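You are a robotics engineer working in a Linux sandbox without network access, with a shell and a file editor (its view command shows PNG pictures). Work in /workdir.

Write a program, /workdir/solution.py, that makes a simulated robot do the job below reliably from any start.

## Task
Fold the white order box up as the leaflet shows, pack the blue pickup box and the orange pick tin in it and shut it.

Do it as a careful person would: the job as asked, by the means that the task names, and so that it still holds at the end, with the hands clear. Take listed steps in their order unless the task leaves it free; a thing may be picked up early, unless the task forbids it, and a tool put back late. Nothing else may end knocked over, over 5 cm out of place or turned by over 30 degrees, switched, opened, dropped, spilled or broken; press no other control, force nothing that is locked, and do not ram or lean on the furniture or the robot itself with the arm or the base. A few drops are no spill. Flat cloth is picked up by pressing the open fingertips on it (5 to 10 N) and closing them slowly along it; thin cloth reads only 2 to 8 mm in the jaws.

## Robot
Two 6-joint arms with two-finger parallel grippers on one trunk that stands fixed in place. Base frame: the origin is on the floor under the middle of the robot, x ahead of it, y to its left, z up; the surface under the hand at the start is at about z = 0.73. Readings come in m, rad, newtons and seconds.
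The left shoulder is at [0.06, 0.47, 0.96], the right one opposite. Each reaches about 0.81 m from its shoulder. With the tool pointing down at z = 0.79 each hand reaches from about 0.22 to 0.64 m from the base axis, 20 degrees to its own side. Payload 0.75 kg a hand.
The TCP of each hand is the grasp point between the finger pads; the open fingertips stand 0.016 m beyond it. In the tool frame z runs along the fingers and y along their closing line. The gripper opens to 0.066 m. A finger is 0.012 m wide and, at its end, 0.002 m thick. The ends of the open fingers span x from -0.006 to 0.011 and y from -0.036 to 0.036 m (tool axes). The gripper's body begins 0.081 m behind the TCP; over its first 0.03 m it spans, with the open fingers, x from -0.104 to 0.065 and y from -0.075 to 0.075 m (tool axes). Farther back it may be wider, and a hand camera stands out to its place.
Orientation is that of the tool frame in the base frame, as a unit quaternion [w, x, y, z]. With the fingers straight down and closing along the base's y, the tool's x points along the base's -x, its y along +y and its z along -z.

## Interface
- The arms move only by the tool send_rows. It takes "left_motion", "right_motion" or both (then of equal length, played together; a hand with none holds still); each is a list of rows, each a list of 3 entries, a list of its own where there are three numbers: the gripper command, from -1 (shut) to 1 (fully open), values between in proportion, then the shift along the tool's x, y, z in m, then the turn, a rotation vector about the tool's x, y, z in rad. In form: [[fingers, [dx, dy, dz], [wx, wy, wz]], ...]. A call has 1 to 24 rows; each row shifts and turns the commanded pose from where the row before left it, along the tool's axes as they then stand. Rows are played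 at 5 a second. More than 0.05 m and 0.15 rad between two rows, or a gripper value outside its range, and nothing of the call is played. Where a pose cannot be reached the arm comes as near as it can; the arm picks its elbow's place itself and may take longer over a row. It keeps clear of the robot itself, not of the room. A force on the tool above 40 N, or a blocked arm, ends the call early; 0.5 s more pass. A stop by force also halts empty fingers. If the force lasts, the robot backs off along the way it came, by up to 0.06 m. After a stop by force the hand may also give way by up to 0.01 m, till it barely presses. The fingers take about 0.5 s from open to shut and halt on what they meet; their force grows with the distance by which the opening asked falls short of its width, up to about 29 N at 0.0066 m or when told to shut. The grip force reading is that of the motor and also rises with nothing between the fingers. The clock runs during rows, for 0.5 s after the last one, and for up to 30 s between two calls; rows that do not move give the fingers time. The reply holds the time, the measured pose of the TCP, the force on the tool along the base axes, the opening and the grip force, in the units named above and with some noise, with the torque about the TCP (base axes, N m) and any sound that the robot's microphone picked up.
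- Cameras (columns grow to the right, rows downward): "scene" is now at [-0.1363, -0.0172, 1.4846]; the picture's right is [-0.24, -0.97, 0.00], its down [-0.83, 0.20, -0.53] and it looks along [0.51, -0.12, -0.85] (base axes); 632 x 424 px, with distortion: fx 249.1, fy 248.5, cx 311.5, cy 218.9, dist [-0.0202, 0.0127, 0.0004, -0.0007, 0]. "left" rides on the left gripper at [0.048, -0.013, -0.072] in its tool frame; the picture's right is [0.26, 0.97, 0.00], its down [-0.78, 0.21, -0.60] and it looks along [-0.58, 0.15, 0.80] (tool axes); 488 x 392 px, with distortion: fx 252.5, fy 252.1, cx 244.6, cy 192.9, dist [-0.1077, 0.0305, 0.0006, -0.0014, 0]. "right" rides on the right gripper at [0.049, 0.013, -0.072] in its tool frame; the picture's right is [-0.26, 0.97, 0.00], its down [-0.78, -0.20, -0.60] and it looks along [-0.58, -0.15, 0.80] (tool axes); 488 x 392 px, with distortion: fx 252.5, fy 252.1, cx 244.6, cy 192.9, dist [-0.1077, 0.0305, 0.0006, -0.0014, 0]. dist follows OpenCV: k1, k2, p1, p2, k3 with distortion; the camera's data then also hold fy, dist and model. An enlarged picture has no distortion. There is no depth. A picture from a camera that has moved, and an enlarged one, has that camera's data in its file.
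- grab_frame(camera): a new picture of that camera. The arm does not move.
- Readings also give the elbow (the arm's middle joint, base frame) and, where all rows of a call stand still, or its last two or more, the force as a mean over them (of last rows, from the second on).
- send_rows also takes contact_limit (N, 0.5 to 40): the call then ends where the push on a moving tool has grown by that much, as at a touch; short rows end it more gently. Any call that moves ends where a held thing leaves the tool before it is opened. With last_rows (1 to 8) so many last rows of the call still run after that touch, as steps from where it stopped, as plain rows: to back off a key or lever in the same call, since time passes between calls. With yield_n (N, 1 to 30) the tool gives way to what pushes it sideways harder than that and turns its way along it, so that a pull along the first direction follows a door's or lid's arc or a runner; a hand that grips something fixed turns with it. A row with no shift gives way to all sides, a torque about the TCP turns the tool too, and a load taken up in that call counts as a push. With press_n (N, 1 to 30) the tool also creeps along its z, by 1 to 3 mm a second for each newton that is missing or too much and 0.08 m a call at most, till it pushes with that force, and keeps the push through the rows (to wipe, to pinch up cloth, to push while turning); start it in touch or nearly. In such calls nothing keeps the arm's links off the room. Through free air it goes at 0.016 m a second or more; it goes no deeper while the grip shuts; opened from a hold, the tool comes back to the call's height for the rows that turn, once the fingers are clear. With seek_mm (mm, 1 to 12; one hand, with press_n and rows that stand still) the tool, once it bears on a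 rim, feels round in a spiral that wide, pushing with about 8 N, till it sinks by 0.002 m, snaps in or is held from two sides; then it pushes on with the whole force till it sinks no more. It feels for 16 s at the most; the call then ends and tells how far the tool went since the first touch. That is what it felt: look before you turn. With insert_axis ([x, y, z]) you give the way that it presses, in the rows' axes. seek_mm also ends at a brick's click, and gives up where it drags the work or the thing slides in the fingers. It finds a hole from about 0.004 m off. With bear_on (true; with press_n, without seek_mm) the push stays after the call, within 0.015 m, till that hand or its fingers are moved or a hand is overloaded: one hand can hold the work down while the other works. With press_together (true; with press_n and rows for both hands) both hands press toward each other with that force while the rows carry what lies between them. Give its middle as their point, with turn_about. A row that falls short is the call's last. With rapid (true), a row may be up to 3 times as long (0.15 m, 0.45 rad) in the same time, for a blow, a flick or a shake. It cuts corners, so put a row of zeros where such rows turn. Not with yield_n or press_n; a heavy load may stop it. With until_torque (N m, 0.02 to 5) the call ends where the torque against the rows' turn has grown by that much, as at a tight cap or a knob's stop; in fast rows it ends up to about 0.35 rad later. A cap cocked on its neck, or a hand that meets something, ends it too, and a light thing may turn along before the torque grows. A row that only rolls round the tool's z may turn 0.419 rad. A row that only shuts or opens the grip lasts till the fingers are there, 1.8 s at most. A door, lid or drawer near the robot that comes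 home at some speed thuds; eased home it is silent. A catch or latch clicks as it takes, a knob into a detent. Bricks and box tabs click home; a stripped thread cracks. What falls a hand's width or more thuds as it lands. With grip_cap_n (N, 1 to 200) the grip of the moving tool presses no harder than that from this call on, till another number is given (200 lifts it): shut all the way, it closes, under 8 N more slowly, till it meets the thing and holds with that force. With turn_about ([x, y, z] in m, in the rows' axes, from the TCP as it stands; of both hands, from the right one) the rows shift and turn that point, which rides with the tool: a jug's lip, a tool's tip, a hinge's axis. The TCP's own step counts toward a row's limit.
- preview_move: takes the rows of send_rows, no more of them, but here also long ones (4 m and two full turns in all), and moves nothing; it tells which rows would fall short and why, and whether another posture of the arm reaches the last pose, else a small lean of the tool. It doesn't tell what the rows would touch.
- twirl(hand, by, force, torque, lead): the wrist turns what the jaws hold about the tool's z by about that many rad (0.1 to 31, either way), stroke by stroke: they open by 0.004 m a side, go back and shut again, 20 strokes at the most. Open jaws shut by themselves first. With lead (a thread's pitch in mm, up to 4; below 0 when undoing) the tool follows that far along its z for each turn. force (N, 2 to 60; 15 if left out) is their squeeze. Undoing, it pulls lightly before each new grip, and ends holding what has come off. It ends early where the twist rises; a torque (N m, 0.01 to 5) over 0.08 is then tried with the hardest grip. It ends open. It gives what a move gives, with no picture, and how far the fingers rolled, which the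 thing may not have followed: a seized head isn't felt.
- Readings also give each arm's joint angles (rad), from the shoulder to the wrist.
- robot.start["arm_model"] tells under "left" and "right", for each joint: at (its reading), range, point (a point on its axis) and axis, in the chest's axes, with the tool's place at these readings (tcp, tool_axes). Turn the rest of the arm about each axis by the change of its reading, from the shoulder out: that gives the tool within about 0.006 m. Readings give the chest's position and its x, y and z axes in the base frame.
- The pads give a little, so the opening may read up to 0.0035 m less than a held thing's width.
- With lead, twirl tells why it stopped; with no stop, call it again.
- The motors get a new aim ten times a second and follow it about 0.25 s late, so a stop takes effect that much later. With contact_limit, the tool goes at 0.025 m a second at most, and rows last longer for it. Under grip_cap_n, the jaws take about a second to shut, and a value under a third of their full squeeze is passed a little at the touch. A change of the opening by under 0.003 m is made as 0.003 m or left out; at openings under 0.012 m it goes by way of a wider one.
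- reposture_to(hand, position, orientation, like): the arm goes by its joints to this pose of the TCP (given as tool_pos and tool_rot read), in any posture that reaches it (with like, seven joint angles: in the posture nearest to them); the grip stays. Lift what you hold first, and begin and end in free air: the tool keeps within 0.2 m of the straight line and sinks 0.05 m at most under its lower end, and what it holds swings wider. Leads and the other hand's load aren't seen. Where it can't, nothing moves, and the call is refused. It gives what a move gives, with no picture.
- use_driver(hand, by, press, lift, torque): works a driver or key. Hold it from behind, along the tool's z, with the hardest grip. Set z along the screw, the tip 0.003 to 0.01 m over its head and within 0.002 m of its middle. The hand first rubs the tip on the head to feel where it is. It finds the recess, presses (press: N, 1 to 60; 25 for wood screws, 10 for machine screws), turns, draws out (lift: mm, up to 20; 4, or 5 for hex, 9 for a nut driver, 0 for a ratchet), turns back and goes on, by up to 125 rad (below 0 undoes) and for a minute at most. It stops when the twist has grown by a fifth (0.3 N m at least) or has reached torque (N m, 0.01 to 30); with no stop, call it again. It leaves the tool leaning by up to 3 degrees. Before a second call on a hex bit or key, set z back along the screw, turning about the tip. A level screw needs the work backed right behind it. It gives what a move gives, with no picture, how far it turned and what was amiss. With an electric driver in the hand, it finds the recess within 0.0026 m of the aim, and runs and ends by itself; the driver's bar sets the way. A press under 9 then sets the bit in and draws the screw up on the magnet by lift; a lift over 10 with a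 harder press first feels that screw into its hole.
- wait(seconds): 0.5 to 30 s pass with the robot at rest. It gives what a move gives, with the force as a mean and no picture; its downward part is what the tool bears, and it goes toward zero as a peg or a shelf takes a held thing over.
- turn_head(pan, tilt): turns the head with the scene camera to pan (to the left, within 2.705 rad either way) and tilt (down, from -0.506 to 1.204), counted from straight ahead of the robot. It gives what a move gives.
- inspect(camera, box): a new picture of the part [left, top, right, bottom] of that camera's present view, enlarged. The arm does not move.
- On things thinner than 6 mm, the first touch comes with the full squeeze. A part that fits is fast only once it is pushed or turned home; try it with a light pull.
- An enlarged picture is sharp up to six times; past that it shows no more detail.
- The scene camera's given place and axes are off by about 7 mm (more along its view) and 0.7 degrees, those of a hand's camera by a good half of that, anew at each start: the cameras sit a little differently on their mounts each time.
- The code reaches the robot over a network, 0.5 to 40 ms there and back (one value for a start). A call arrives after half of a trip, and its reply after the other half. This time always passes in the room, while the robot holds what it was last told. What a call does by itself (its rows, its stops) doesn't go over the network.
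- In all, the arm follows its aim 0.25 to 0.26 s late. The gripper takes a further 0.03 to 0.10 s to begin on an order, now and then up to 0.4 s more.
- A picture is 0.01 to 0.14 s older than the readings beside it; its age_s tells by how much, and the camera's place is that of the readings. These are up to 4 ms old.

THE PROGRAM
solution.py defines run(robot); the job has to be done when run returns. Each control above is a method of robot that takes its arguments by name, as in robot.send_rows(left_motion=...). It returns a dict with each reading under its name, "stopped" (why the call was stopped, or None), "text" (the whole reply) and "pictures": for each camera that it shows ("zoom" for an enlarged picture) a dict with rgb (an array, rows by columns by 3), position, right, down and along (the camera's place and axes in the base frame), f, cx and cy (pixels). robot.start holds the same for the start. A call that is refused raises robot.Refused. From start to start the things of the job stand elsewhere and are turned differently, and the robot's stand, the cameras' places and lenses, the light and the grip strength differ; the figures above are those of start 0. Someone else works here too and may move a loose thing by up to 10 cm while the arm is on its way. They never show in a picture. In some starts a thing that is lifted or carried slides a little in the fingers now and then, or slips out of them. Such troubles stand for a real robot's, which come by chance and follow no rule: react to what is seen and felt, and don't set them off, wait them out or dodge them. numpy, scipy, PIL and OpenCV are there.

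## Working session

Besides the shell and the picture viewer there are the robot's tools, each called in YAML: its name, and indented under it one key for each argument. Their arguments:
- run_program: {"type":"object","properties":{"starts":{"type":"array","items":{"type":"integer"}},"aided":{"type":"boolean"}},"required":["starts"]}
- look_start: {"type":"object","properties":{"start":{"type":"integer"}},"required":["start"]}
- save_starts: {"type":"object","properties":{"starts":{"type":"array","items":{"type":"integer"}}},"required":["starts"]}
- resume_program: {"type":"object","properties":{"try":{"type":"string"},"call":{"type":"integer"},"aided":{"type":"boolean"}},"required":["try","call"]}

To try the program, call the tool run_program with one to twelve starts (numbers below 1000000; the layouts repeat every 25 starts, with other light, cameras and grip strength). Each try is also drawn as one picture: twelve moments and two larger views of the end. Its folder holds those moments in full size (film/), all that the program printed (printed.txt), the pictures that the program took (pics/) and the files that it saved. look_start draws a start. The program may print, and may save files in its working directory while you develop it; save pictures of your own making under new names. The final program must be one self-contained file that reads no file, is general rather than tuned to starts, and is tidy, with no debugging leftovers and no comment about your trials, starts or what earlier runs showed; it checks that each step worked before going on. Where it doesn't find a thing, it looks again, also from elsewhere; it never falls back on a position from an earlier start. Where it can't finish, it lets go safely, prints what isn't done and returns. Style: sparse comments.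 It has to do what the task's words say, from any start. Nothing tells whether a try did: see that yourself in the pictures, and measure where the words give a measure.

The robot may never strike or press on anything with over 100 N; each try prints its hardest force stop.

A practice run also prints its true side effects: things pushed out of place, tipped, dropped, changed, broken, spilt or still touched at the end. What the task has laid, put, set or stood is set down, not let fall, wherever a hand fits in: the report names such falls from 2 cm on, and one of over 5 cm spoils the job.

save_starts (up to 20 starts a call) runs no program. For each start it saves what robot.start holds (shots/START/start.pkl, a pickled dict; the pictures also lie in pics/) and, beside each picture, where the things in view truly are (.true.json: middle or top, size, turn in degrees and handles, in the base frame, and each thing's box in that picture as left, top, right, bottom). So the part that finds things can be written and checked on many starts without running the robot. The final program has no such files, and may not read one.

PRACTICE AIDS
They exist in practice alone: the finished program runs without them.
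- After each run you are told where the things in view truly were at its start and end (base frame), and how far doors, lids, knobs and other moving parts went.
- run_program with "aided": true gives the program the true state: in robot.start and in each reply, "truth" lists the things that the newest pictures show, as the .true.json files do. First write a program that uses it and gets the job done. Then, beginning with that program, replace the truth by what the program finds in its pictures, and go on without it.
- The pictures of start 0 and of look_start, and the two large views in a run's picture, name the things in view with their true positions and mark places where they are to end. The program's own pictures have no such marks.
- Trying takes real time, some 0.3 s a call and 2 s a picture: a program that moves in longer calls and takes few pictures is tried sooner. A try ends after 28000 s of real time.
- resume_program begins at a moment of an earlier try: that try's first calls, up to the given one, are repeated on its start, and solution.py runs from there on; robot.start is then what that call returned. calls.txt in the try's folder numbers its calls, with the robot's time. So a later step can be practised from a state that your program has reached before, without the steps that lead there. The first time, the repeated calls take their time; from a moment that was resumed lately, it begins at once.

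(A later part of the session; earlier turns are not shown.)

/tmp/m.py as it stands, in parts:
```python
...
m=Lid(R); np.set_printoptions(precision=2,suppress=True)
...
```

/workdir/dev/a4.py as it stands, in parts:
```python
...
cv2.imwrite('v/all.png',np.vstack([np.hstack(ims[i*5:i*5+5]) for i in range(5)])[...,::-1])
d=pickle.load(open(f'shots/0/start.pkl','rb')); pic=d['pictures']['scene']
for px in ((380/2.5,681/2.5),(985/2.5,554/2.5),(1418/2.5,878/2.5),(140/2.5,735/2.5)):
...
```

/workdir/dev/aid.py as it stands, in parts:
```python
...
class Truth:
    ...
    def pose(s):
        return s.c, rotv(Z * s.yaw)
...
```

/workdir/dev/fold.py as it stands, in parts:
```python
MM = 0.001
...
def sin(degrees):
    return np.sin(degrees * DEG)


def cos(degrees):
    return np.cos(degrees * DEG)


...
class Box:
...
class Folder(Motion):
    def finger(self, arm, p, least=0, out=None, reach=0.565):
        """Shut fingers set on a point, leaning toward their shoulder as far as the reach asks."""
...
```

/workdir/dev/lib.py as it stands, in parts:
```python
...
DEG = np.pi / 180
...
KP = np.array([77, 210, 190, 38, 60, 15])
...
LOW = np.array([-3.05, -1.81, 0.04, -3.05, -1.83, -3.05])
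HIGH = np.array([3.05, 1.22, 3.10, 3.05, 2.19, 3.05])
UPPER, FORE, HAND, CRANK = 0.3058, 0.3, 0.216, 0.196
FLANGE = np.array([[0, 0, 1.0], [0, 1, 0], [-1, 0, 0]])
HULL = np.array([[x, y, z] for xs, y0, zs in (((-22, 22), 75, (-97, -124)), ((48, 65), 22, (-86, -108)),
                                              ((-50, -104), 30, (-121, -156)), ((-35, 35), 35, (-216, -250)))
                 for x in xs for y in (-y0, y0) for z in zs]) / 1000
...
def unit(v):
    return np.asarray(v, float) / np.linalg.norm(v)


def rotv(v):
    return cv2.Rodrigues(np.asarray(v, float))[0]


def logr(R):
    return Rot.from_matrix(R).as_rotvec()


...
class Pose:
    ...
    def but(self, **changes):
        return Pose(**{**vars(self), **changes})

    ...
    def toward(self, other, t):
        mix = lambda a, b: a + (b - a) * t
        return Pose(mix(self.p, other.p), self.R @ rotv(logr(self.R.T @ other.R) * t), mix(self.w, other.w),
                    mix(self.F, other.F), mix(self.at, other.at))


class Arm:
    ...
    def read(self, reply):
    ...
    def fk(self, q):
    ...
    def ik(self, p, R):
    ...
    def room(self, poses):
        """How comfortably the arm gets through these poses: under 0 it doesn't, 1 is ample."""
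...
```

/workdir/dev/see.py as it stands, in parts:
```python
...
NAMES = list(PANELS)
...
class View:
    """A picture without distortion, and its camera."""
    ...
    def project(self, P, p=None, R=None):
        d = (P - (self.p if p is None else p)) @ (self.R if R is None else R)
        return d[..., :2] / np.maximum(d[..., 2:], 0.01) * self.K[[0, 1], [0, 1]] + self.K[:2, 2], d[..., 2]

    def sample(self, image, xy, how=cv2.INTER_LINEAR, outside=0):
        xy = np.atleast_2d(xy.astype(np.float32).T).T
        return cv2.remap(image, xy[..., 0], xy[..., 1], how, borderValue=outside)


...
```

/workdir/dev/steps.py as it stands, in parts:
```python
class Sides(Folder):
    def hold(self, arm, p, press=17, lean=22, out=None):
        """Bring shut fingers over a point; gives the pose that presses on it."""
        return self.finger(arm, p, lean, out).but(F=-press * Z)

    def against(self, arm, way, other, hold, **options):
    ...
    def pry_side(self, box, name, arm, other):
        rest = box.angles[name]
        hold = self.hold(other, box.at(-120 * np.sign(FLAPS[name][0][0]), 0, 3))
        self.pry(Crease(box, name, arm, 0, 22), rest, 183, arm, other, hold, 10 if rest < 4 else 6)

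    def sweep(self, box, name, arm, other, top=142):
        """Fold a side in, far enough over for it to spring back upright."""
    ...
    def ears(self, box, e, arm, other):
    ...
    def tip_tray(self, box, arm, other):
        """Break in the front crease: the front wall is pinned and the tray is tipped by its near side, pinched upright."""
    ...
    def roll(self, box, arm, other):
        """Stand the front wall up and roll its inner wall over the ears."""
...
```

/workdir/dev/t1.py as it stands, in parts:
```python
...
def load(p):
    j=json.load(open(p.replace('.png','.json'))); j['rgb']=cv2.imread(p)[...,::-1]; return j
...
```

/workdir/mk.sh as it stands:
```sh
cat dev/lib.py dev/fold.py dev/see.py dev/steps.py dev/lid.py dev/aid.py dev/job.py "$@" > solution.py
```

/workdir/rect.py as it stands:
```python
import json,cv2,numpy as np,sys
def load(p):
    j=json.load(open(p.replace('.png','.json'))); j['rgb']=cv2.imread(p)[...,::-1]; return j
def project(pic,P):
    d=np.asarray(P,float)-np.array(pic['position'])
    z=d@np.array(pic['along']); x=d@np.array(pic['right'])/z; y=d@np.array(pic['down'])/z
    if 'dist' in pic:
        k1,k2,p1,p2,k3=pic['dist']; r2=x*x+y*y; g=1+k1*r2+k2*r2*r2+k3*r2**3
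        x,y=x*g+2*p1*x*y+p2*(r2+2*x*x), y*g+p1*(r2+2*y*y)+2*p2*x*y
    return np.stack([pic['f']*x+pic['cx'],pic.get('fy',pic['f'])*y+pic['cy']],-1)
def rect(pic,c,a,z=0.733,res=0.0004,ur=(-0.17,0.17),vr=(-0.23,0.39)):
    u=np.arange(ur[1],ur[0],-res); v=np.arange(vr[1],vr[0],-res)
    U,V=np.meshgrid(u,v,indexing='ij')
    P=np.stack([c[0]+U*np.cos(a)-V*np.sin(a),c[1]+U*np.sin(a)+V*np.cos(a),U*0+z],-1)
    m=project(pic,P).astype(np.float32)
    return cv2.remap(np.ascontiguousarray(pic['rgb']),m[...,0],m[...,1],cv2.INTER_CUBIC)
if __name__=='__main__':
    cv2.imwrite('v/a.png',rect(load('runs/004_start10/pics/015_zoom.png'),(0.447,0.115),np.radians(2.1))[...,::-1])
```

```bash
cd /workdir && cat > dev/t3.py <<'EOF'
exec(open('dev/t1.py').read())
from scipy.optimize import least_squares
out=pickle.load(open('v/cal.pkl','rb'))
def lines(g):
    w,tx,ti,ox,oy,wo,zz=g
    d=np.linspace(2,26,13)[:,None]; L=[]
    for s in (1,-1):
        L+=[(np.array([0,s*33,zz])+np.linspace(-3.5,3.5,6)[:,None]*X, X, Z),
            (np.array([-w,s*33,zz])+d*[-tx,s*ti,-1], unit([-tx,s*ti,-1]), -X),
            (np.array([w,s*(33+wo),zz])+d*[ox,s*oy,-1], unit([ox,s*oy,-1]), np.array([1,s*0.5,0.6]))]
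    return np.vstack([l[0] for l in L])*MM, np.vstack([l[0]*0+l[1] for l in L]), np.vstack([l[0]*0+l[2] for l in L])
g0=np.array([5,0.34,0.087,0.2,0.44,2,0])
V=[]
for n,(rows,mounts,comp) in out.items():
    for name,(p,R,K) in mounts.items():
        v=View(dict(f=K[0,0],fy=K[1,1],cx=K[0,2],cy=K[1,2],position=p,right=R[:,0],down=R[:,1],along=R[:,2],rgb=comp[name])); V.append(v); v.tag=(n,name)
g=g0.copy(); D=np.zeros((len(V),6))
for reach in (14,10,6,4,3,2):
    M=[]
    for v,d in zip(V,D):
        P,A,O=lines(g); pr=lambda P: v.project(P,v.p+d[:3],rotv(d[3:])@v.R)[0]
        xy=pr(P); a=pr(P+A*MM)-xy; o=a[:,::-1]*[1,-1]/np.linalg.norm(a,axis=1,keepdims=True); o*=np.sign(((pr(P+O*MM)-xy)*o).sum(1))[:,None]
        st=np.arange(-reach,reach+.01,0.25); G=cv2.GaussianBlur(v.rgb.astype(np.float32).mean(2),(0,0),0.7)
        rise=v.sample(G,xy[:,None]+o[:,None]*(st+1)[:,None])-v.sample(G,xy[:,None]+o[:,None]*(st-1)[:,None])
        M.append((xy+o*st[rise.argmax(1)][:,None],o))
    def res(x):
        g=x[:7]; D=x[7:].reshape(-1,6); P=lines(g)[0]
        return np.concatenate([((v.project(P,v.p+d[:3],rotv(d[3:])@v.R)[0]-m)*o).sum(1) for v,d,(m,o) in zip(V,D,M)]+[(D/np.r_[[0.003]*3,[0.005]*3]).ravel(),(g-g0)/[1,.2,.1,.2,.2,1,0.01]])
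    s=least_squares(res,np.r_[g,D.ravel()],loss='soft_l1',f_scale=max(reach/4,1),x_scale=np.r_[g0*0+.1,D.ravel()*0+1e-3]); g=s.x[:7]; D=s.x[7:].reshape(-1,6)
print(g.round(3).tolist(), np.std(s.fun[:640]))
for v,d in zip(V,D): print(v.tag,d[:3]*1000,d[3:]/DEG,(v.p+d[:3])*1000)
pickle.dump({v.tag:d for v,d in zip(V,D)},open('v/mount.pkl','wb'))
ims=[]
for v,d in list(zip(V,D))[:2]:
    im=cv2.resize((255*(v.rgb[...,::-1]/255.)**0.6).astype(np.uint8),None,fx=2,fy=2)
    for xy in v.project(lines(g)[0],v.p+d[:3],rotv(d[3:])@v.R)[0]: cv2.circle(im,tuple(np.int32(xy*2+.5)),1,(0,0,255),-1)
    ims.append(im[150:520,120:860])
cv2.imwrite('v/m.png',np.hstack(ims))
EOF
python dev/t3.py
```

```text
[4.87, 0.315, 0.079, 0.264, 0.216, 2.545, 0.0] 0.5695999815268585
(10, 'left') [-2.67 -0.31 -3.97] [ 0.07  0.   -0.31] [ 44.8  -13.22 -91.46]
(10, 'right') [-3.1   6.02 11.25] [-0.08 -3.98  4.47] [ 45.81  18.75 -76.99]
(7, 'left') [-4.08  1.63 -0.1 ] [ 0.34  0.08 -0.77] [ 44.55 -10.7  -87.83]
(7, 'right') [-6.49 -1.61  4.98] [ 0.09  0.03 -0.1 ] [ 41.68  10.73 -83.07]
(13, 'left') [-4.75  3.94  0.42] [ 0.08 -1.4   2.16] [ 44.51  -8.11 -87.55]
(13, 'right') [ 0.1   1.99 -5.32] [-0.29  0.14  0.31] [ 47.96  14.65 -93.54]
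(30, 'left') [-3.31  2.28 -3.64] [-0.17  0.04  0.12] [ 45.77  -9.97 -91.21]
(30, 'right') [ 0.65 -1.27 -5.72] [ 0.1   0.09 -0.16] [ 48.24  11.66 -94.02]
(47, 'left') [-5.36 -0.99  0.08] [ 0.06 -0.09  0.01] [ 42.29 -14.24 -87.63]
(47, 'right') [-6.17 -3.53  5.41] [-0.14  0.01  0.23] [ 42.62   9.44 -83.05]
```

View /workdir/v/m.png

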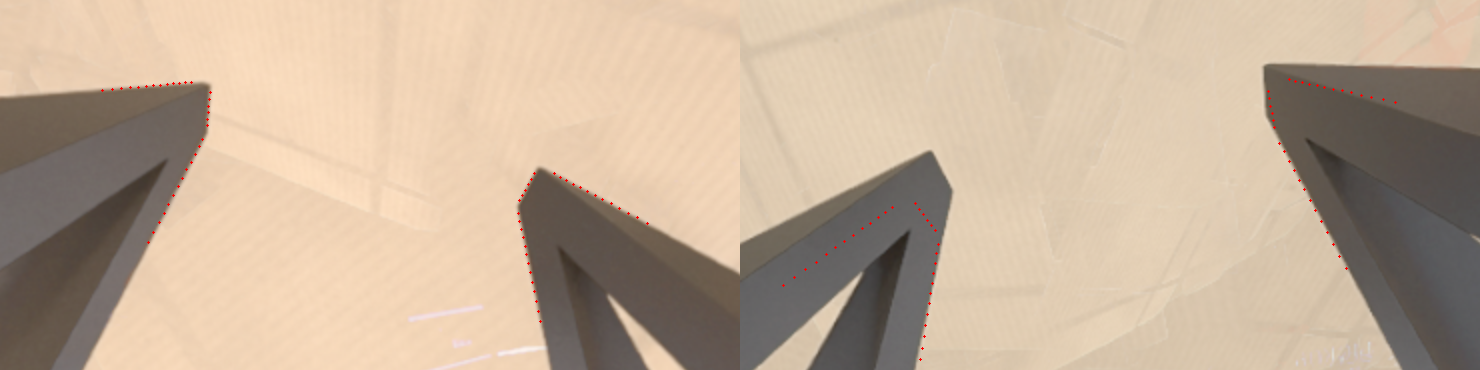

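```bash
cd /workdir && python - <<'EOF'
s=open('dev/t3.py').read()
s=s.replace("g0=np.array([5,0.34,0.087,0.2,0.44,2,0])","g0=np.array([4.9,0.32,0.08,0.26,0.22,2.5,0])")
s=s.replace("for reach in (14,10,6,4,3,2):","""for v,d in zip(V,D):
    P,A,O=lines(g); xy=v.project(P)[0]; a=v.project(P+A*MM)[0]-xy; o=a[:,::-1]*[1,-1]/np.linalg.norm(a,axis=1,keepdims=True); o*=np.sign(((v.project(P+O*MM)[0]-xy)*o).sum(1))[:,None]
    grid=np.array(list(itertools.product(np.arange(-12,12.1,1),repeat=3)))*MM-[0.003,0,0]
    xy=v.project(P[None]-grid[:,None])[0]; G=v.log.mean(2)
    d[:3]=grid[np.tanh(v.sample(G,xy+2.5*o)-v.sample(G,xy-2.5*o)).sum(1).argmax()]
for reach in (4,3,2):""")
open('dev/t3.py','w').write(s)
EOF
python dev/t3.py
cat > dev/t4.py <<'EOF'
exec(open('dev/t1.py').read())
from scipy.optimize import least_squares
out=pickle.load(open('v/cal.pkl','rb')); MO=pickle.load(open('v/mount.pkl','rb'))
S=pickle.load(open('shots/0/start.pkl','rb'))
DATA={}
for n,(rows,mounts,comp) in out.items():
    for name,(mp,mR,K) in mounts.items():
        a=Arm(name,S); d=MO[n,name]; mp=mp+d[:3]
        R_=[r for r in rows if r['name']==name and r['n']>0.55*r['N']]
        for r in R_:
            r['tR']=r['Rc']@mR.T; r['tt']=r['p']-r['tR']@mp
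            lever=r['tt']-r['p']; A=np.eye(6); A[:3,3:]=-np.array([[0,-lever[2],lever[1]],[lever[2],0,-lever[0]],[-lever[1],lever[0],0]])
            r['C']=A@np.linalg.inv(r['H'])@A.T*0.25
            r['e']=np.r_[r['tt']-r['tip'],logr(r['tR']@r['R'].T)]; r['J']=a.fk(r['q'])[2]
            T=np.zeros((6,6)); T[:3,:3]=r['R']; T[3:,3:]=r['R']; r['T']=T
        DATA[n,name]=a,R_
def fit(rows,feats,prior,floor=(0.0007,0.003)):
    W=[np.linalg.cholesky(np.linalg.inv(r['C']+np.diag(np.repeat(floor,3)**2))).T for r in rows]
    A=np.vstack([w@feats(r) for w,r in zip(W,rows)]); b=np.concatenate([w@r['e'] for w,r in zip(W,rows)])
    x=np.linalg.solve(A.T@A+np.diag(np.array(prior)**-2.),A.T@b)
    return x,np.array([r['e']-feats(r)@x for r in rows])
if __name__=='__main__':
  for k,(a,rows) in DATA.items():
    E=np.array([r['e'] for r in rows]); rms=lambda E:(np.sqrt((E**2).mean(0))*np.r_[[1000]*3,[1/DEG]*3]).round(1)
    x,res=fit(rows,lambda r:np.hstack([r['J'],r['T']]),[0.05]*6+[0.003]*3+[0.006]*3)
    print(k,'raw',rms(E),'res',rms(res),'dq',(x[:6]/DEG).round(1),'tool',(x[6:9]*1000).round(1),(x[9:]/DEG).round(1),'sd',(np.median([np.sqrt(np.diag(r['C'])) for r in rows],0)*1000).round(1))
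EOF
python dev/t4.py
```

```text
[4.823, 0.351, 0.094, 0.213, 0.395, 2.839, 0.0] 0.20419917832179527
(10, 'left') [-2.56 -0.27 -3.95] [ 0.01 -0.02 -0.14] [ 44.92 -13.17 -91.44]
(10, 'right') [-7.42  1.11 -4.2 ] [-0.09 -0.13  0.07] [ 41.49  13.84 -92.44]
(7, 'left') [-3.89  1.64  0.1 ] [ 0.24  0.   -0.61] [ 44.74 -10.69 -87.63]
(7, 'right') [-6.39 -1.63  5.1 ] [ 0.17 -0.03 -0.25] [ 41.79  10.71 -82.95]
(13, 'left') [-7.93  1.11 -2.82] [ 0.16  0.02 -0.35] [ 41.33 -10.94 -90.79]
(13, 'right') [ 0.39  2.08 -4.91] [-0.13  0.01  0.11] [ 48.25  14.74 -93.13]
(30, 'left') [-3.08  2.32 -3.47] [-0.25 -0.06  0.28] [ 46.01  -9.93 -91.04]
(30, 'right') [ 0.92 -1.26 -5.47] [ 0.19 -0.01 -0.31] [ 48.51  11.66 -93.77]
(47, 'left') [-5.26 -1.05  0.32] [-0.09 -0.14  0.2 ] [ 42.39 -14.3  -87.4 ]
(47, 'right') [-6.15 -3.43  5.72] [-0.03 -0.01  0.11] [ 42.63   9.53 -82.74]
(10, 'left') raw [3.1 4.1 3.1 0.7 1.7 1.4] res [1.6 1.3 1.1 0.3 0.4 0.2] dq [ 0.9  0.1 -0.3 -1.7  1.   0.4] tool [ 1.9 -0.1  0.9] [-0.1  0.   0. ] sd [0.5 0.3 0.3 1.2 1.7 1.1]
(10, 'right') raw [3.2 2.7 1.7 1.2 1.  1.1] res [1.1 1.  0.7 0.3 0.3 0.1] dq [-0.6  0.1 -0.1  1.6 -0.2 -2.4] tool [ 3.2  0.1 -0.4] [-0.1 -0.  -0. ] sd [0.3 0.1 0.3 0.7 1.3 0.5]
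(7, 'left') raw [2.6 4.9 2.8 0.9 2.1 3.3] res [1.9 1.6 1.7 0.3 0.4 0.2] dq [ 0.7  0.4 -1.  -0.8  2.2 -2.4] tool [ 3.1 -0.5  1.2] [ 0.2  0.1 -0. ] sd [0.5 0.4 0.4 1.8 2.  1.9]
(7, 'right') raw [4.3 3.6 3.8 1.3 1.5 2.4] res [1.5 0.8 0.9 0.2 0.4 0.1] dq [ 0.8  0.3 -0.5 -1.8  0.  -0.9] tool [ 2.3 -0.3  1.2] [ 0.1  0.1 -0. ] sd [0.3 0.2 0.3 0.6 1.3 0.5]
(13, 'left') raw [5.5 4.  4.3 2.2 1.4 1.8] res [2.  1.5 1.3 0.4 0.3 0.3] dq [-0.8  0.7 -0.9  2.9  0.8 -0.4] tool [4.  0.8 0.4] [ 0.1  0.2 -0. ] sd [0.4 0.5 0.3 1.5 1.9 1.2]
(13, 'right') raw [6.1 6.  5.5 2.4 2.3 3. ] res [1.2 1.6 1.5 0.3 0.2 0.2] dq [ 1.4  0.8 -0.9 -3.7  0.2  0. ] tool [ 2.2 -0.1  0.5] [-0.   0.1  0. ] sd [0.2 0.2 0.2 0.6 1.1 0.5]
(30, 'left') raw [ 5.7 11.3  4.   1.6  3.5  3.8] res [2.2 2.4 1.4 0.2 0.6 0.3] dq [ 2.2  0.2 -0.8 -3.7  2.6  0.4] tool [4.2 0.2 2.5] [-0.4  0.   0. ] sd [0.6 0.3 0.3 1.7 1.8 1.3]
(30, 'right') raw [2.2 1.9 1.9 0.8 1.1 0.3] res [0.9 0.9 1.  0.3 0.2 0.1] dq [-0.7  0.4 -0.6  1.5  1.2 -1.2] tool [ 1.7 -0.   0.1] [ 0.2 -0.  -0. ] sd [0.3 0.1 0.3 0.6 1.2 0.5]
(47, 'left') raw [6.1 5.1 5.3 3.4 2.3 3.8] res [1.8 1.9 1.8 0.5 0.3 0.3] dq [-1.2  0.7 -0.6  4.1  0.4  1.1] tool [ 2.5 -0.5 -0.8] [-0.3 -0.3  0. ] sd [0.5 0.6 0.4 1.6 1.7 1.5]
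(47, 'right') raw [4.8 3.5 4.4 1.8 1.4 0.8] res [0.7 2.3 1.7 0.2 0.2 0.2] dq [-0.7  0.1 -0.5  2.7  0.  -1.4] tool [ 3.7  0.1 -0.6] [-0.1  0.1 -0. ] sd [0.3 0.1 0.2 0.7 1.1 0.5]
```

```bash
cd /workdir && cat > dev/t5.py <<'EOF'
__name__='x'; exec(open('dev/t4.py').read())
def gravity(a,q):
    R,p,axes,pts=np.eye(3),a.shoulder,[],[]
    links=(0*X,UPPER*(X*np.sin(CRANK)+Z*np.cos(CRANK)),0*X,FORE*X,0*X,HAND*X)
    for axis,angle,link in zip((Z,Y,Y,X,Y,X),q-[0,0,np.pi/2,0,0,0],links):
        axes.append(R@axis); pts.append(p); R=R@rotv(axis*angle); p=p+R@link
    T=R@FLANGE
    ms=[(1,0.8,pts[1]+(pts[2]-pts[1])*0.68),(2,0.75,pts[2]+(pts[4]-pts[2])*0.6),(4,0.12,pts[4]+T[:,2]*0.04),(5,0.6,pts[4]+T[:,2]*0.11+T[:,0]*0.0)]
    tau=np.array([sum(m*9.81*np.cross(c-pts[j],-Z)@axes[j] for k,m,c in ms if k>=j) for j in range(6)])
    tau[5]=np.cross(T[:,0],-Z)@axes[5]
    return tau
for (n,name),(a,rows) in DATA.items():
    for r in rows: r['g']=gravity(a,r['q'])
keys=list(DATA)
def pooled(glob,names,own=None,ownp=[]):
    rows=[dict(r,k=i) for i,k in enumerate(keys) for r in DATA[k][1]]; m=6+len(ownp)
    def feats(r):
        F=np.zeros((6,m*len(keys))); F[:,m*r['k']:m*r['k']+m]=np.hstack([r['J']]+([own(r)] if own else [])); return np.hstack([F,r['T'][:,:3],glob(r)])
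    G=len(names); x,res=fit(rows,feats,([0.05]*6+ownp)*len(keys)+[0.005]*3+[0.02]*G)
    print('res',(np.sqrt((res**2).mean(0))*np.r_[[1000]*3,[1/DEG]*3]).round(2),'tool',(x[len(x)-G-3:len(x)-G]*1000).round(1),dict(zip(names,(x[len(x)-G:]*1000).round(1).tolist())))
    return x,res,rows
J6=[1,2,3,4,5,6]
pooled(lambda r:np.zeros((6,0)),[])
pooled(lambda r:(r['J']*r['g'])[:,1:],[f'g{j}' for j in J6[1:]])
pooled(lambda r:(r['J']*np.tanh(r['g']/0.03))[:,3:],[f's{j}' for j in J6[3:]])
pooled(lambda r:r['J']*r['went'],[f'w{j}' for j in J6])
pooled(lambda r:r['J']*np.tanh(r['run']/0.02),[f'r{j}' for j in J6])
pooled(lambda r:r['J']*(r['qc']-r['q'])*10,[f'c{j}' for j in J6])
al=lambda r:np.hstack([(r['J']*r['g'])[:,1:],(r['J']*np.tanh(r['g']/0.03))[:,3:],r['J']*np.tanh(r['run']/0.02)]); nm=[f'g{j}' for j in J6[1:]]+[f's{j}' for j in J6[3:]]+[f'r{j}' for j in J6]
pooled(al,nm)
x,res,rows=pooled(al,nm,lambda r:np.eye(6),[0.003]*3+[0.005]*3); print((x[:120].reshape(10,12)[:,6:]*1000).round(1))
x,res,rows=pooled(al,nm,lambda r:r['J']*(r['q']-[0,.5,1.5,0,1,0]),[0.01]*6); print((x[:120].reshape(10,12)[:,6:]*1000).round(1))
EOF
python dev/t5.py
```

```text
res [1.62 1.77 1.43 0.37 0.37 0.24] tool [ 2.9 -0.   0.6] {}
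res [1.59 1.75 1.4  0.38 0.36 0.23] tool [2.9 0.1 0.3] {'g2': -0.7, 'g3': 0.1, 'g4': -6.1, 'g5': 2.9, 'g6': -0.2}
res [1.6  1.76 1.43 0.37 0.37 0.23] tool [2.9 0.  0.4] {'s4': -1.2, 's5': 0.4, 's6': -0.0}
res [1.6  1.74 1.42 0.37 0.37 0.24] tool [2.9 0.  0.4] {'w1': -0.5, 'w2': -0.2, 'w3': 0.2, 'w4': 0.6, 'w5': 0.1, 'w6': -0.7}
res [1.6  1.75 1.42 0.37 0.37 0.24] tool [2.9 0.  0.4] {'r1': -0.6, 'r2': -0.5, 'r3': 0.1, 'r4': 1.1, 'r5': 0.2, 'r6': -1.0}
res [1.59 1.73 1.42 0.37 0.37 0.24] tool [ 2.9 -0.   0.6] {'c1': 1.0, 'c2': -1.0, 'c3': 3.2, 'c4': -13.7, 'c5': -16.2, 'c6': -4.6}
res [1.58 1.74 1.4  0.37 0.36 0.24] tool [2.9 0.1 0.2] {'g2': -0.7, 'g3': 0.1, 'g4': -8.5, 'g5': 5.6, 'g6': -0.6, 's4': 0.8, 's5': -0.7, 's6': 0.2, 'r1': -0.6, 'r2': -0.0, 'r3': -0.2, 'r4': 0.4, 'r5': 0.3, 'r6': -0.9}
res [1.31 1.44 1.28 0.32 0.31 0.18] tool [2.9 0.1 0.3] {'g2': -0.2, 'g3': 1.2, 'g4': -1.7, 'g5': -1.7, 'g6': -0.8, 's4': 0.6, 's5': -0.1, 's6': 0.1, 'r1': -0.2, 'r2': 0.1, 'r3': -0.3, 'r4': 0.3, 'r5': -0.2, 'r6': -0.2}
[[ 2.3  2.8 -0.3 -0.8  5.3  4.9]
 [ 0.3  2.2  2.   3.1  2.5 -2.5]
 [ 5.8  2.4 -3.6  0.8  7.8  3.4]
 [ 0.7  3.8 -0.8 -2.4  2.6 -0.5]
 [ 5.  -1.2  1.2  1.5 -0.9  5.2]
 [ 0.2  3.2  1.1 -3.1 -2.6 -1.6]
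 [10.4  1.  -1.3  1.9 -3.9 -3.1]
 [ 3.2 -0.3  0.6 -4.3 -5.   1.3]
 [-1.5 -5.   1.7  1.2 -2.3  4.4]
 [ 2.1 -2.7  1.4  4.4  1.  -1.9]]
res [1.42 1.57 1.28 0.36 0.32 0.24] tool [ 2.9  0.1 -0.7] {'g2': 1.2, 'g3': -1.7, 'g4': -7.2, 'g5': 5.0, 'g6': -0.8, 's4': 0.8, 's5': -0.2, 's6': 0.2, 'r1': -0.1, 'r2': 0.0, 'r3': -0.2, 'r4': 0.4, 'r5': 0.3, 'r6': -1.0}
[[-11.5 -15.9  -8.5   0.8  -0.3   0.1]
 [ -3.3  -2.5   3.3  -0.1   2.6   0.2]
 [ -4.9 -17.9  -3.9   1.2  -5.8  -0.5]
 [ -8.   -9.9   1.2  -1.3   2.7   0. ]
 [ -9.3 -10.6   1.6  -0.1   2.3  -0.6]
 [ -5.2  -7.4   0.7  -0.2   5.2   0.2]
 [-19.1 -15.1   1.3   9.2  -1.4  -0.2]
 [ -0.8  -9.6  -1.2   0.5   3.1  -0.3]
 [ -7.5  -3.9   4.2  -1.3  11.6  -0.6]
 [ -1.   -6.8  -1.4  -2.2  -2.6   0.5]]
```

```bash
cd /workdir && cat > dev/t6.py <<'EOF'
exec(open('dev/t5.py').read().split("J6=")[0])
x,res,rows=pooled(lambda r:np.zeros((6,0)),[])
print('median',np.median(np.abs(res),0)*1000/0.675)
sd=np.array([np.sqrt(np.trace(r['C'][:3,:3])) for r in rows]); e=np.linalg.norm(res[:,:3],axis=1)
for lo,hi in ((0,.4),(.4,.6),(.6,1),(1,2),(2,99)):
    m=(sd*1000>=lo)&(sd*1000<hi); print(lo,m.sum(),np.median(e[m])*1000,np.percentile(e[m],90)*1000)
m=sd<0.0006
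D=np.array([np.linalg.lstsq(r['J'],x,rcond=None)[0] for r,x in zip(rows,res)]); print('joint res',np.median(np.abs(D[m]),0)/0.675*1000)
print('tool frame',np.median(np.abs([r['T'].T@x for r,x in zip(rows,res)])[m],0)/0.675*1000)
for k in (1,2,3):
    x2,res2,_=pooled(lambda r:np.zeros((6,0)),[],lambda r:np.hstack([r['J']*np.sin(k*r['q']),r['J']*np.cos(k*r['q'])]),[0.005]*12); print(k,np.median(np.linalg.norm(res2[m,:3],axis=1))*1000,np.median(e[m])*1000)
for nm,own,p in (('base',lambda r:np.vstack([np.hstack([np.eye(3),np.cross(np.eye(3),r['tip']-[0.4,0.1,0.73]).T]),np.hstack([np.zeros((3,3)),np.eye(3)])]),[0.003]*3+[0.005]*3),
   ('tool',lambda r:r['T'],[0.002]*3+[0.006]*3),('grav',lambda r:(r['J']*r['g'])[:,1:],[0.003,0.003,0.02,0.02,0.005]),('run',lambda r:r['J']*np.tanh(r['run']/0.02),[0.004]*6)):
    x2,res2,_=pooled(lambda r:np.zeros((6,0)),[],own,p); print(nm,np.median(np.linalg.norm(res2[m,:3],axis=1))*1000)
EOF
python dev/t6.py
```

```text
res [1.62 1.77 1.43 0.37 0.37 0.24] tool [ 2.9 -0.   0.6] {}
median [1.41 1.32 1.07 5.45 4.66 3.08]
0 59 1.2109387328598693 2.64807785546945
0.4 52 1.8715830177164752 3.6743127699697524
0.6 37 2.1195739452349476 3.7093517674679473
1 54 2.4893312811437194 5.0670518940156795
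2 15 3.745150748032794 5.532716466341434
joint res [3.42 5.59 7.84 5.43 8.95 8.87]
tool frame [1.02 0.94 0.87 4.67 3.76 2.46]
res [1.43 1.55 1.3  0.37 0.32 0.24] tool [ 2.9  0.1 -0.6] {}
1 1.2184320510547682 1.4572117342512017
res [1.4  1.53 1.29 0.36 0.33 0.24] tool [ 2.9  0.1 -0.9] {}
2 1.193125200065634 1.4572117342512017
res [1.4  1.54 1.3  0.36 0.33 0.25] tool [ 2.9  0.1 -0.8] {}
3 1.1966688904523775 1.4572117342512017
res [1.32 1.47 1.24 0.32 0.31 0.19] tool [2.9 0.1 0.4] {}
base 0.9503795083378366
res [1.56 1.62 1.35 0.32 0.34 0.21] tool [ 2.8 -0.   0.5] {}
tool 1.2150775341821014
res [1.55 1.72 1.34 0.37 0.34 0.22] tool [2.9 0.1 0.2] {}
grav 1.3504082737651086
res [1.56 1.74 1.4  0.37 0.36 0.24] tool [2.9 0.  0.3] {}
run 1.3817841270601978
```

```bash
cd /workdir
cat top.py; python top.py "range(25)"
```

```text
import sys,cv2,numpy as np,json
from rect import load,project
ims=[]
for n in eval(sys.argv[1]):
    pic=load(f'shots/{n}/pics/000_scene.png'); res=0.004
    x=np.arange(0.9,0.1,-res); y=np.arange(0.8,-0.55,-res); X,Y=np.meshgrid(x,y,indexing='ij')
    m=project(pic,np.stack([X,Y,X*0+0.73],-1)).astype(np.float32)
    im=cv2.remap(np.ascontiguousarray(pic['rgb'][...,::-1]),m[...,0],m[...,1],cv2.INTER_LINEAR); im=(255*(im/255.)**0.7).astype(np.uint8)
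    px=lambda a,b:(int((0.8-b)/res),int((0.9-a)/res))
    cv2.rectangle(im,px(0.542,0.47),px(0.258,-0.105),(0,0,255),1)
    cv2.putText(im,str(n),(3,14),0,0.5,(0,255,255),1); ims.append(im)
while len(ims)%5: ims.append(ims[0]*0)
cv2.imwrite('v/m.png',np.vstack([np.hstack(ims[i:i+5]) for i in range(0,len(ims),5)]))
```

View /workdir/v/m.png

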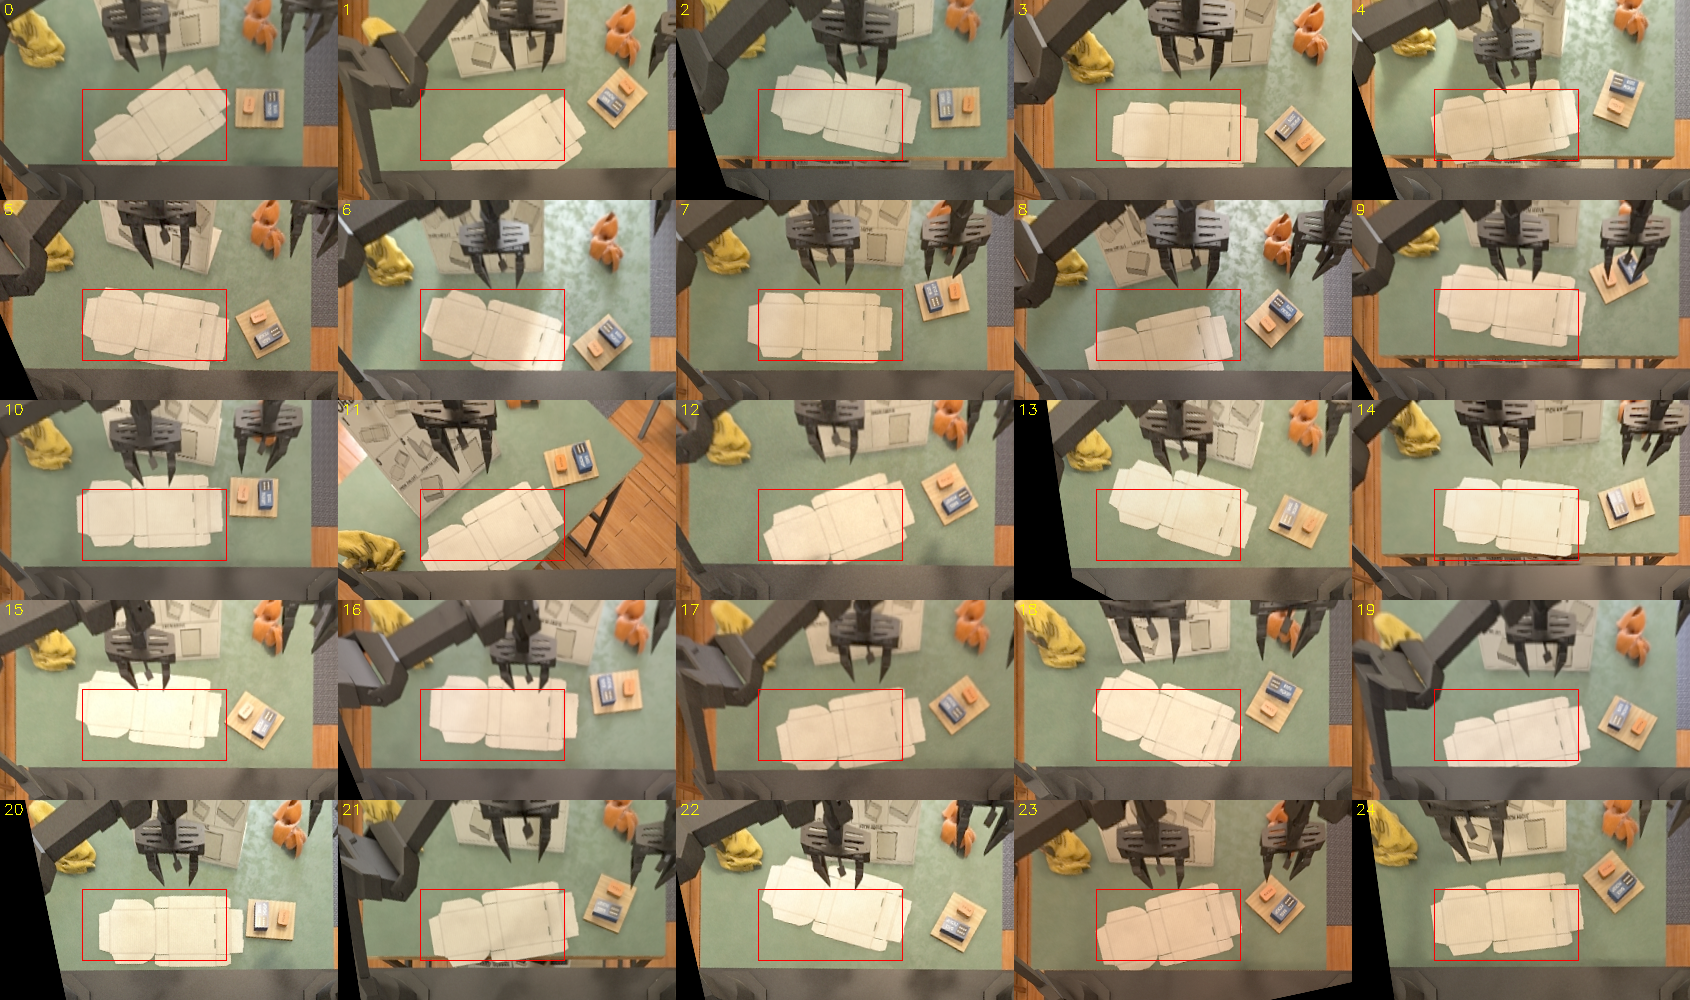

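```bash
cd /workdir && cat > window.py <<'EOF'
import sys,pickle
for f in ('lib','fold','see','steps','lid'): exec(open(f'dev/{f}.py').read())
DENSE=np.array([[x,y,z] for xs,y0,zs in (((-22,0,22),75,(-97,-124)),((48,65),22,(-86,-108)),((-50,-77,-104),30,(-121,-156)),((-35,0,35),35,(-150,-183,-216,-250)),((-15,15),20,(-40,)),((0,),2,(0,))) for x in xs for y in np.linspace(-y0,y0,2+y0//20) for z in zs])/1000
import traceback
class R: start=pickle.load(open('shots/10/start.pkl','rb'))
class W(Lid):
    def __init__(s,box):
        super().__init__(R); s.box=box; s.worst={}; s.far=0
        for a in s.arms: a.aim=s.finger(a,np.array([0.33,0.47 if a.side>0 else -0.33,0.93]))
    def bad(s,k,v):
        if v<s.worst.get(k,(9,))[0]: s.worst[k]=(v,[f.lineno for f in traceback.extract_stack(limit=7) if f.filename=='<string>' and f.name not in ('go','against','travel','both','release','pinch','unpinch')][-1:])
    def move(s,ways,step=0.035,turn=0.125,free=False,**o):
        rows={}
        for arm,way in ways.items():
            rows[arm],a=[],arm.aim
            for b in way:
                c=int(np.ceil(max(np.linalg.norm(b.p-a.p)/0.04,np.linalg.norm(logr(a.R.T@b.R))/0.2,1)-1e-6)); rows[arm]+=[a.toward(b,(i+1)/c) for i in range(c)]; a=b
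        for i in range(max(map(len,rows.values()))):
            for arm,way in rows.items():
                if i>=len(way): continue
                p=arm.aim=way[i]; q,reach=arm.ik(p.p,p.R); arm.tip,arm.R,arm.opening=p.p,p.R,p.w
                J=arm.fk(q)[2]; qc=q+J.T@np.r_[p.F,np.cross(p.R@p.at,p.F)]/KP; hull=p.p+HULL@p.R.T; c=arm.fk(qc); hc=c[0]+HULL@c[1].T; n=arm.name[0].upper()
                s.bad(n+'r',(0.6-max(reach,arm.ik(*c[:2])[1]))/0.01); m=np.minimum(qc-LOW,HIGH-qc); s.bad(n+'j%d'%(m.argmin()+1),m.min()/0.02); s.bad(n+'s',(q[4]-0.15)/0.05)
                s.bad(n+'p',np.maximum(hc[:,0]-0.2,hc[:,2]-0.84).min()/0.01); s.far=max(s.far,hull[:,0].max())
            A,B=[a.aim.p+DENSE@a.aim.R.T for a in s.arms]
            s.bad('g',(np.sqrt(((A[:,None]-B[None])**2).sum(2).min())-0.012)/0.01)
        s.clicks+=1
    def note(s,*a): return s.box
    def look(s,*a): return s.box
    def tell(s,*a): return s.box
    def zoom(s,*a): pass
def scan(name,f,xs,ys,yaws,angles={}):
    print(name)
    for yaw in yaws:
        for y in ys:
            out=[]
            for x in xs:
                b=Box((x,y),yaw*DEG,{**dict.fromkeys(NAMES,0),**angles}); w=W(b); f(w,b)
                k=min(w.worst,key=lambda k:w.worst[k][0]); out.append('%4.1f%-3s:%-3s'%(w.worst[k][0],k,w.worst[k][1][0] if w.worst[k][1] else ''))
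            print(' yaw %3d y %.2f'%(yaw,y),' '.join(out))
if __name__=='__main__':
    xs=(.39,.405,.42,.435,.45); print(xs)
    S={'left side':8,'right side':8}
    scan('pry near',lambda w,b:w.pry_side(b,'left side',w.right,w.left),xs,(0.05,0.10),(0,8,16))
    scan('sweep near',lambda w,b:w.sweep(b,'left side',w.right,w.left),xs,(0.05,0.10),(0,8,16),S)
    scan('pry far',lambda w,b:w.pry_side(b,'right side',w.left,w.right),xs,(0.05,0.10),(0,8,16),S)
    scan('sweep far',lambda w,b:w.sweep(b,'right side',w.left,w.right),xs,(0.05,0.10),(0,8,16),S)
EOF
time python window.py
```

```text
(0.39, 0.405, 0.42, 0.435, 0.45)
pry near
 yaw   0 y 0.05 -3.2Rp :16  -2.0Rp :16  -0.7Rp :16   0.7Rp :16   1.9Rp :31 
 yaw   0 y 0.10 -3.3Rp :16  -1.9Rp :16  -0.8Rp :16   0.7Rp :16   1.9Rp :31 
 yaw   8 y 0.05 -2.9Rp :16  -1.4Rp :16  -0.2Rp :16   1.2Rp :16   2.5Rp :31 
 yaw   8 y 0.10 -2.9Rp :16  -1.4Rp :16  -0.2Rp :16   1.3Rp :16   2.5Rp :31 
 yaw  16 y 0.05 -2.0Rp :16  -0.7Rp :31   0.7Rp :31   2.0Rp :31   3.5Rp :31 
 yaw  16 y 0.10 -2.0Rp :16  -0.7Rp :31   0.7Rp :31   2.0Rp :31   3.5Rp :31 
sweep near
 yaw   0 y 0.05 -3.5Rp :16  -2.5Rp :16  -1.2Rp :16   0.0Rp :16   1.0Rs :16 
 yaw   0 y 0.10 -3.7Rp :16  -2.5Rp :16  -1.3Rp :16   0.1Rp :16   1.5Rp :16 
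 yaw   8 y 0.05 -3.0Rp :16  -1.6Rp :16  -0.3Rp :16   1.2Rp :16   2.2Rs :16 
 yaw   8 y 0.10 -3.1Rp :16  -1.6Rp :16  -0.3Rp :16   1.1Rp :16   2.6Rp :16 
 yaw  16 y 0.05 -1.7Rp :16  -0.3Rp :16   1.2Rp :16   2.7Rp :16   4.2Rp :16 
 yaw  16 y 0.10 -1.7Rp :16  -0.3Rp :16   1.2Rp :16   2.7Rp :16   4.2Rp :16 
pry far
 yaw   0 y 0.05 -7.8Lj2:31  -9.9Lj2:17  -9.9Lj2:17  -9.9Lj2:17  -9.8Lj2:17 
 yaw   0 y 0.10 -2.9Rp :16  -1.5Rp :16  -7.8Lj2:31  -9.8Lj2:17  -9.9Lj2:17 
 yaw   8 y 0.05 -2.7Rp :16  -1.6Rp :16  -9.8Lj2:16  -9.9Lj2:17  -9.9Lj2:17 
 yaw   8 y 0.10 -2.9Rp :16  -1.5Rp :16  -0.1Rp :16  -1.3Lj2:16  -9.8Lj2:16 
 yaw  16 y 0.05 -2.4Rp :16  -1.4Rp :16   0.0Rp :16  -1.2Lj2:16  -9.8Lj2:16 
 yaw  16 y 0.10 -2.6Rp :16  -1.2Rp :16   0.2Rp :16   1.6Rp :16   1.0Lr :32 
sweep far
 yaw   0 y 0.05  1.6Lj2:16  -3.0Lj2:16  -10.9Lj2:16  -11.1Lj2:17  -11.0Lj2:17 
 yaw   0 y 0.10  4.0Lr :14   2.7Lr :14   0.5Lj2:16  -5.3Lj2:16  -10.9Lj2:17 
 yaw   8 y 0.05  4.5Lr :14   3.2Lr :14   1.9Lr :14  -2.4Lj2:16  -11.0Lj2:16 
 yaw   8 y 0.10  5.6g  :46   5.4Lr :14   4.0Lr :14   2.6Lr :14   0.2Lj2:16 
 yaw  16 y 0.05  5.6g  :46   5.6g  :46   4.8Lr :14   3.4Lr :14   2.1Lr :14 
 yaw  16 y 0.10  5.6g  :46   5.6g  :46   5.2Rr :51   4.2Rr :51   3.5Rr :51 
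real	0m6.660s
user	0m6.732s
sys	0m0.084s
```

```bash
cd /workdir && python - <<'EOF'
s=open('dev/steps.py').read()
s=s.replace('''        return self.finger(arm, p, lean, out).but(F=-press * Z)
''','''        pose = self.finger(arm, p, lean, out).but(F=-press * Z)
        return max((pose.but(R=pose.R @ rotv(Z * roll * DEG)) for roll in (0, 30, -30, 60, -60)), key=lambda pose: min(arm.room([pose]), 0.9))
''')
open('dev/steps.py','w').write(s)
EOF
cat > v/w1.py <<'EOF'
__name__='x'; exec(open('window.py').read())
xs=(.42,.43,.44,.45); print(xs); S={'left side':8,'right side':8}
def sides(w,b):
    w.pry_side(b,'left side',w.right,w.left); w.pry_side(b,'right side',w.left,w.right); w.sweep(b,'right side',w.left,w.right); w.sweep(b,'left side',w.right,w.left)
scan('sides',sides,xs,(0.10,0.13,0.16),(4,9,14),S)
xs=(.375,.39,.405,.42); print(xs)
scan('back ears',lambda w,b:w.ears(b,1,w.left,w.right),xs,(0.04,0.08,0.12),(-8,0,8,16))
scan('front ears',lambda w,b:w.ears(b,-1,w.right,w.left),xs,(0.04,0.08,0.12),(-8,0,8,16))
def tray(w,b): w.tip_tray(b,w.left,w.right); w.roll(b,w.right,w.left)
scan('tray',tray,xs,(0.04,0.08,0.12),(-8,0,8,16))
EOF
python v/w1.py
```

```text
(0.42, 0.43, 0.44, 0.45)
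sides
 yaw   4 y 0.10 -0.9Rp :11  -6.6Lj2:11  -9.8Lj2:11  -9.9Lj2:11 
 yaw   4 y 0.13 -0.9Rp :11   0.1Rp :11  -2.6Lj2:11  -9.8Lj2:11 
 yaw   4 y 0.16 -0.9Rr :11  -1.4Rr :11  -1.8Rr :11  -2.3Rr :11 
 yaw   9 y 0.10 -0.2Rp :11   0.6Lr :11  -2.0Lj2:11  -8.8Lj2:11 
 yaw   9 y 0.13 -0.2Rp :11   0.8Rp :11   1.0Lr :11  -0.5Lj2:11 
 yaw   9 y 0.16 -0.5Rr :11  -1.0Rr :11  -1.4Rr :11  -1.9Rr :11 
 yaw  14 y 0.10  0.4Rp :11   1.4Rp :11   1.2Lr :11   0.2Lj2:11 
 yaw  14 y 0.13  0.4Rp :11   1.4Rp :11   1.4Rr :11   0.9Rr :11 
 yaw  14 y 0.16 -0.2Rr :11  -0.7Rr :11  -1.8Rj2:11  -3.4Rj2:11 
(0.375, 0.39, 0.405, 0.42)
back ears
 yaw  -8 y 0.04  0.9Lp :11   1.2Lp :11   2.7Lp :11   3.8Lr :11 
 yaw  -8 y 0.08  0.9Lp :11   1.2Lp :11   2.7Lp :11   4.2Lp :11 
 yaw  -8 y 0.12  0.9Lp :11   1.2Lp :11   2.7Lp :11   4.2Lp :11 
 yaw   0 y 0.04  0.9Lp :11   0.9Lp :11   0.9Lp :11   1.8Lp :11 
 yaw   0 y 0.08  0.9Lp :11   0.9Lp :11   0.9Lp :11   1.8Lp :11 
 yaw   0 y 0.12  0.9Lp :11   0.9Lp :11   0.9Lp :11   1.8Lp :11 
 yaw   8 y 0.04 -0.6Lp :11   0.9Lp :11   0.9Lp :11   0.9Lp :11 
 yaw   8 y 0.08 -0.6Lp :11   0.9Lp :11   0.9Lp :11   0.9Lp :11 
 yaw   8 y 0.12 -0.6Lp :11   0.9Lp :11   0.9Lp :11   0.9Lp :11 
 yaw  16 y 0.04 -1.0Lp :11  -1.0Lp :11  -0.0Lp :11   0.9Lp :11 
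 yaw  16 y 0.08 -1.0Lp :11  -1.0Lp :11  -0.0Lp :11   0.9Lp :11 
 yaw  16 y 0.12 -1.0Lp :11  -1.0Lp :11  -0.0Lp :11  -2.0Rj2:11 
front ears
 yaw  -8 y 0.04 -0.6Rp :11   0.9Rp :11   0.9Rp :11   0.9Rp :11 
 yaw  -8 y 0.08 -0.6Rp :11   0.9Rp :11   0.9Rp :11   0.9Rp :11 
 yaw  -8 y 0.12 -0.6Rp :11   0.9Rp :11   0.9Rp :11   0.9Rp :11 
 yaw   0 y 0.04  0.9Rp :11   0.9Rp :11   0.9Rp :11   1.6Rp :11 
 yaw   0 y 0.08  0.9Rp :11   0.9Rp :11   0.9Rp :11   1.6Rp :11 
 yaw   0 y 0.12  0.9Rp :11   0.9Rp :11   0.9Rp :11  -2.3Rj2:11 
 yaw   8 y 0.04  0.9Rp :11   1.3Rp :11   2.8Rp :11   2.0Rr :11 
 yaw   8 y 0.08  0.9Rp :11   1.3Rp :11  -0.5Rj2:11  -6.1Rj2:11 
 yaw   8 y 0.12 -1.4Rj2:11  -7.2Rj2:11  -9.5Rj2:11  -9.6Rj2:11 
 yaw  16 y 0.04  1.4Rr :11  -2.8Rj2:11  -8.1Rj2:11  -8.2Rj2:11 
 yaw  16 y 0.08 -6.5Rj2:11  -8.2Rj2:11  -9.6Rj2:11  -11.0Rj2:11 
 yaw  16 y 0.12 -9.6Rj2:11  -11.0Rj2:11  -10.9Rj2:11  -10.9Rj2:11 
tray
 yaw  -8 y 0.04  0.6g  :11  -0.3Lj2:11  -3.8Lj2:11  -9.0Lj2:11 
 yaw  -8 y 0.08  0.6g  :11   0.6g  :11   0.6g  :11  -0.4Lj2:11 
 yaw  -8 y 0.12  0.6g  :11   0.6g  :11   0.6g  :11   0.0Rj2:11 
 yaw   0 y 0.04  0.6g  :11   0.6g  :11   0.6g  :11  -1.7Lj2:11 
 yaw   0 y 0.08  0.6g  :11   0.6g  :11   0.6g  :11   0.6g  :11 
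 yaw   0 y 0.12  0.6g  :11   0.6g  :11   0.6g  :11   0.6g  :11 
 yaw   8 y 0.04  0.4Lp :11   0.6g  :11   0.6g  :11   0.6g  :11 
 yaw   8 y 0.08  0.4Lp :11   0.6g  :11   0.6g  :11   0.6g  :11 
 yaw   8 y 0.12  0.5Lp :11   0.6g  :11   0.6g  :11   0.6g  :11 
 yaw  16 y 0.04 -0.5Lp :11   0.6g  :11   0.6g  :11   0.6g  :11 
 yaw  16 y 0.08 -0.5Lp :11   0.6g  :11   0.6g  :11   0.6g  :11 
 yaw  16 y 0.12 -0.4Lp :11   0.6g  :11   0.6g  :11   0.6g  :11 
```

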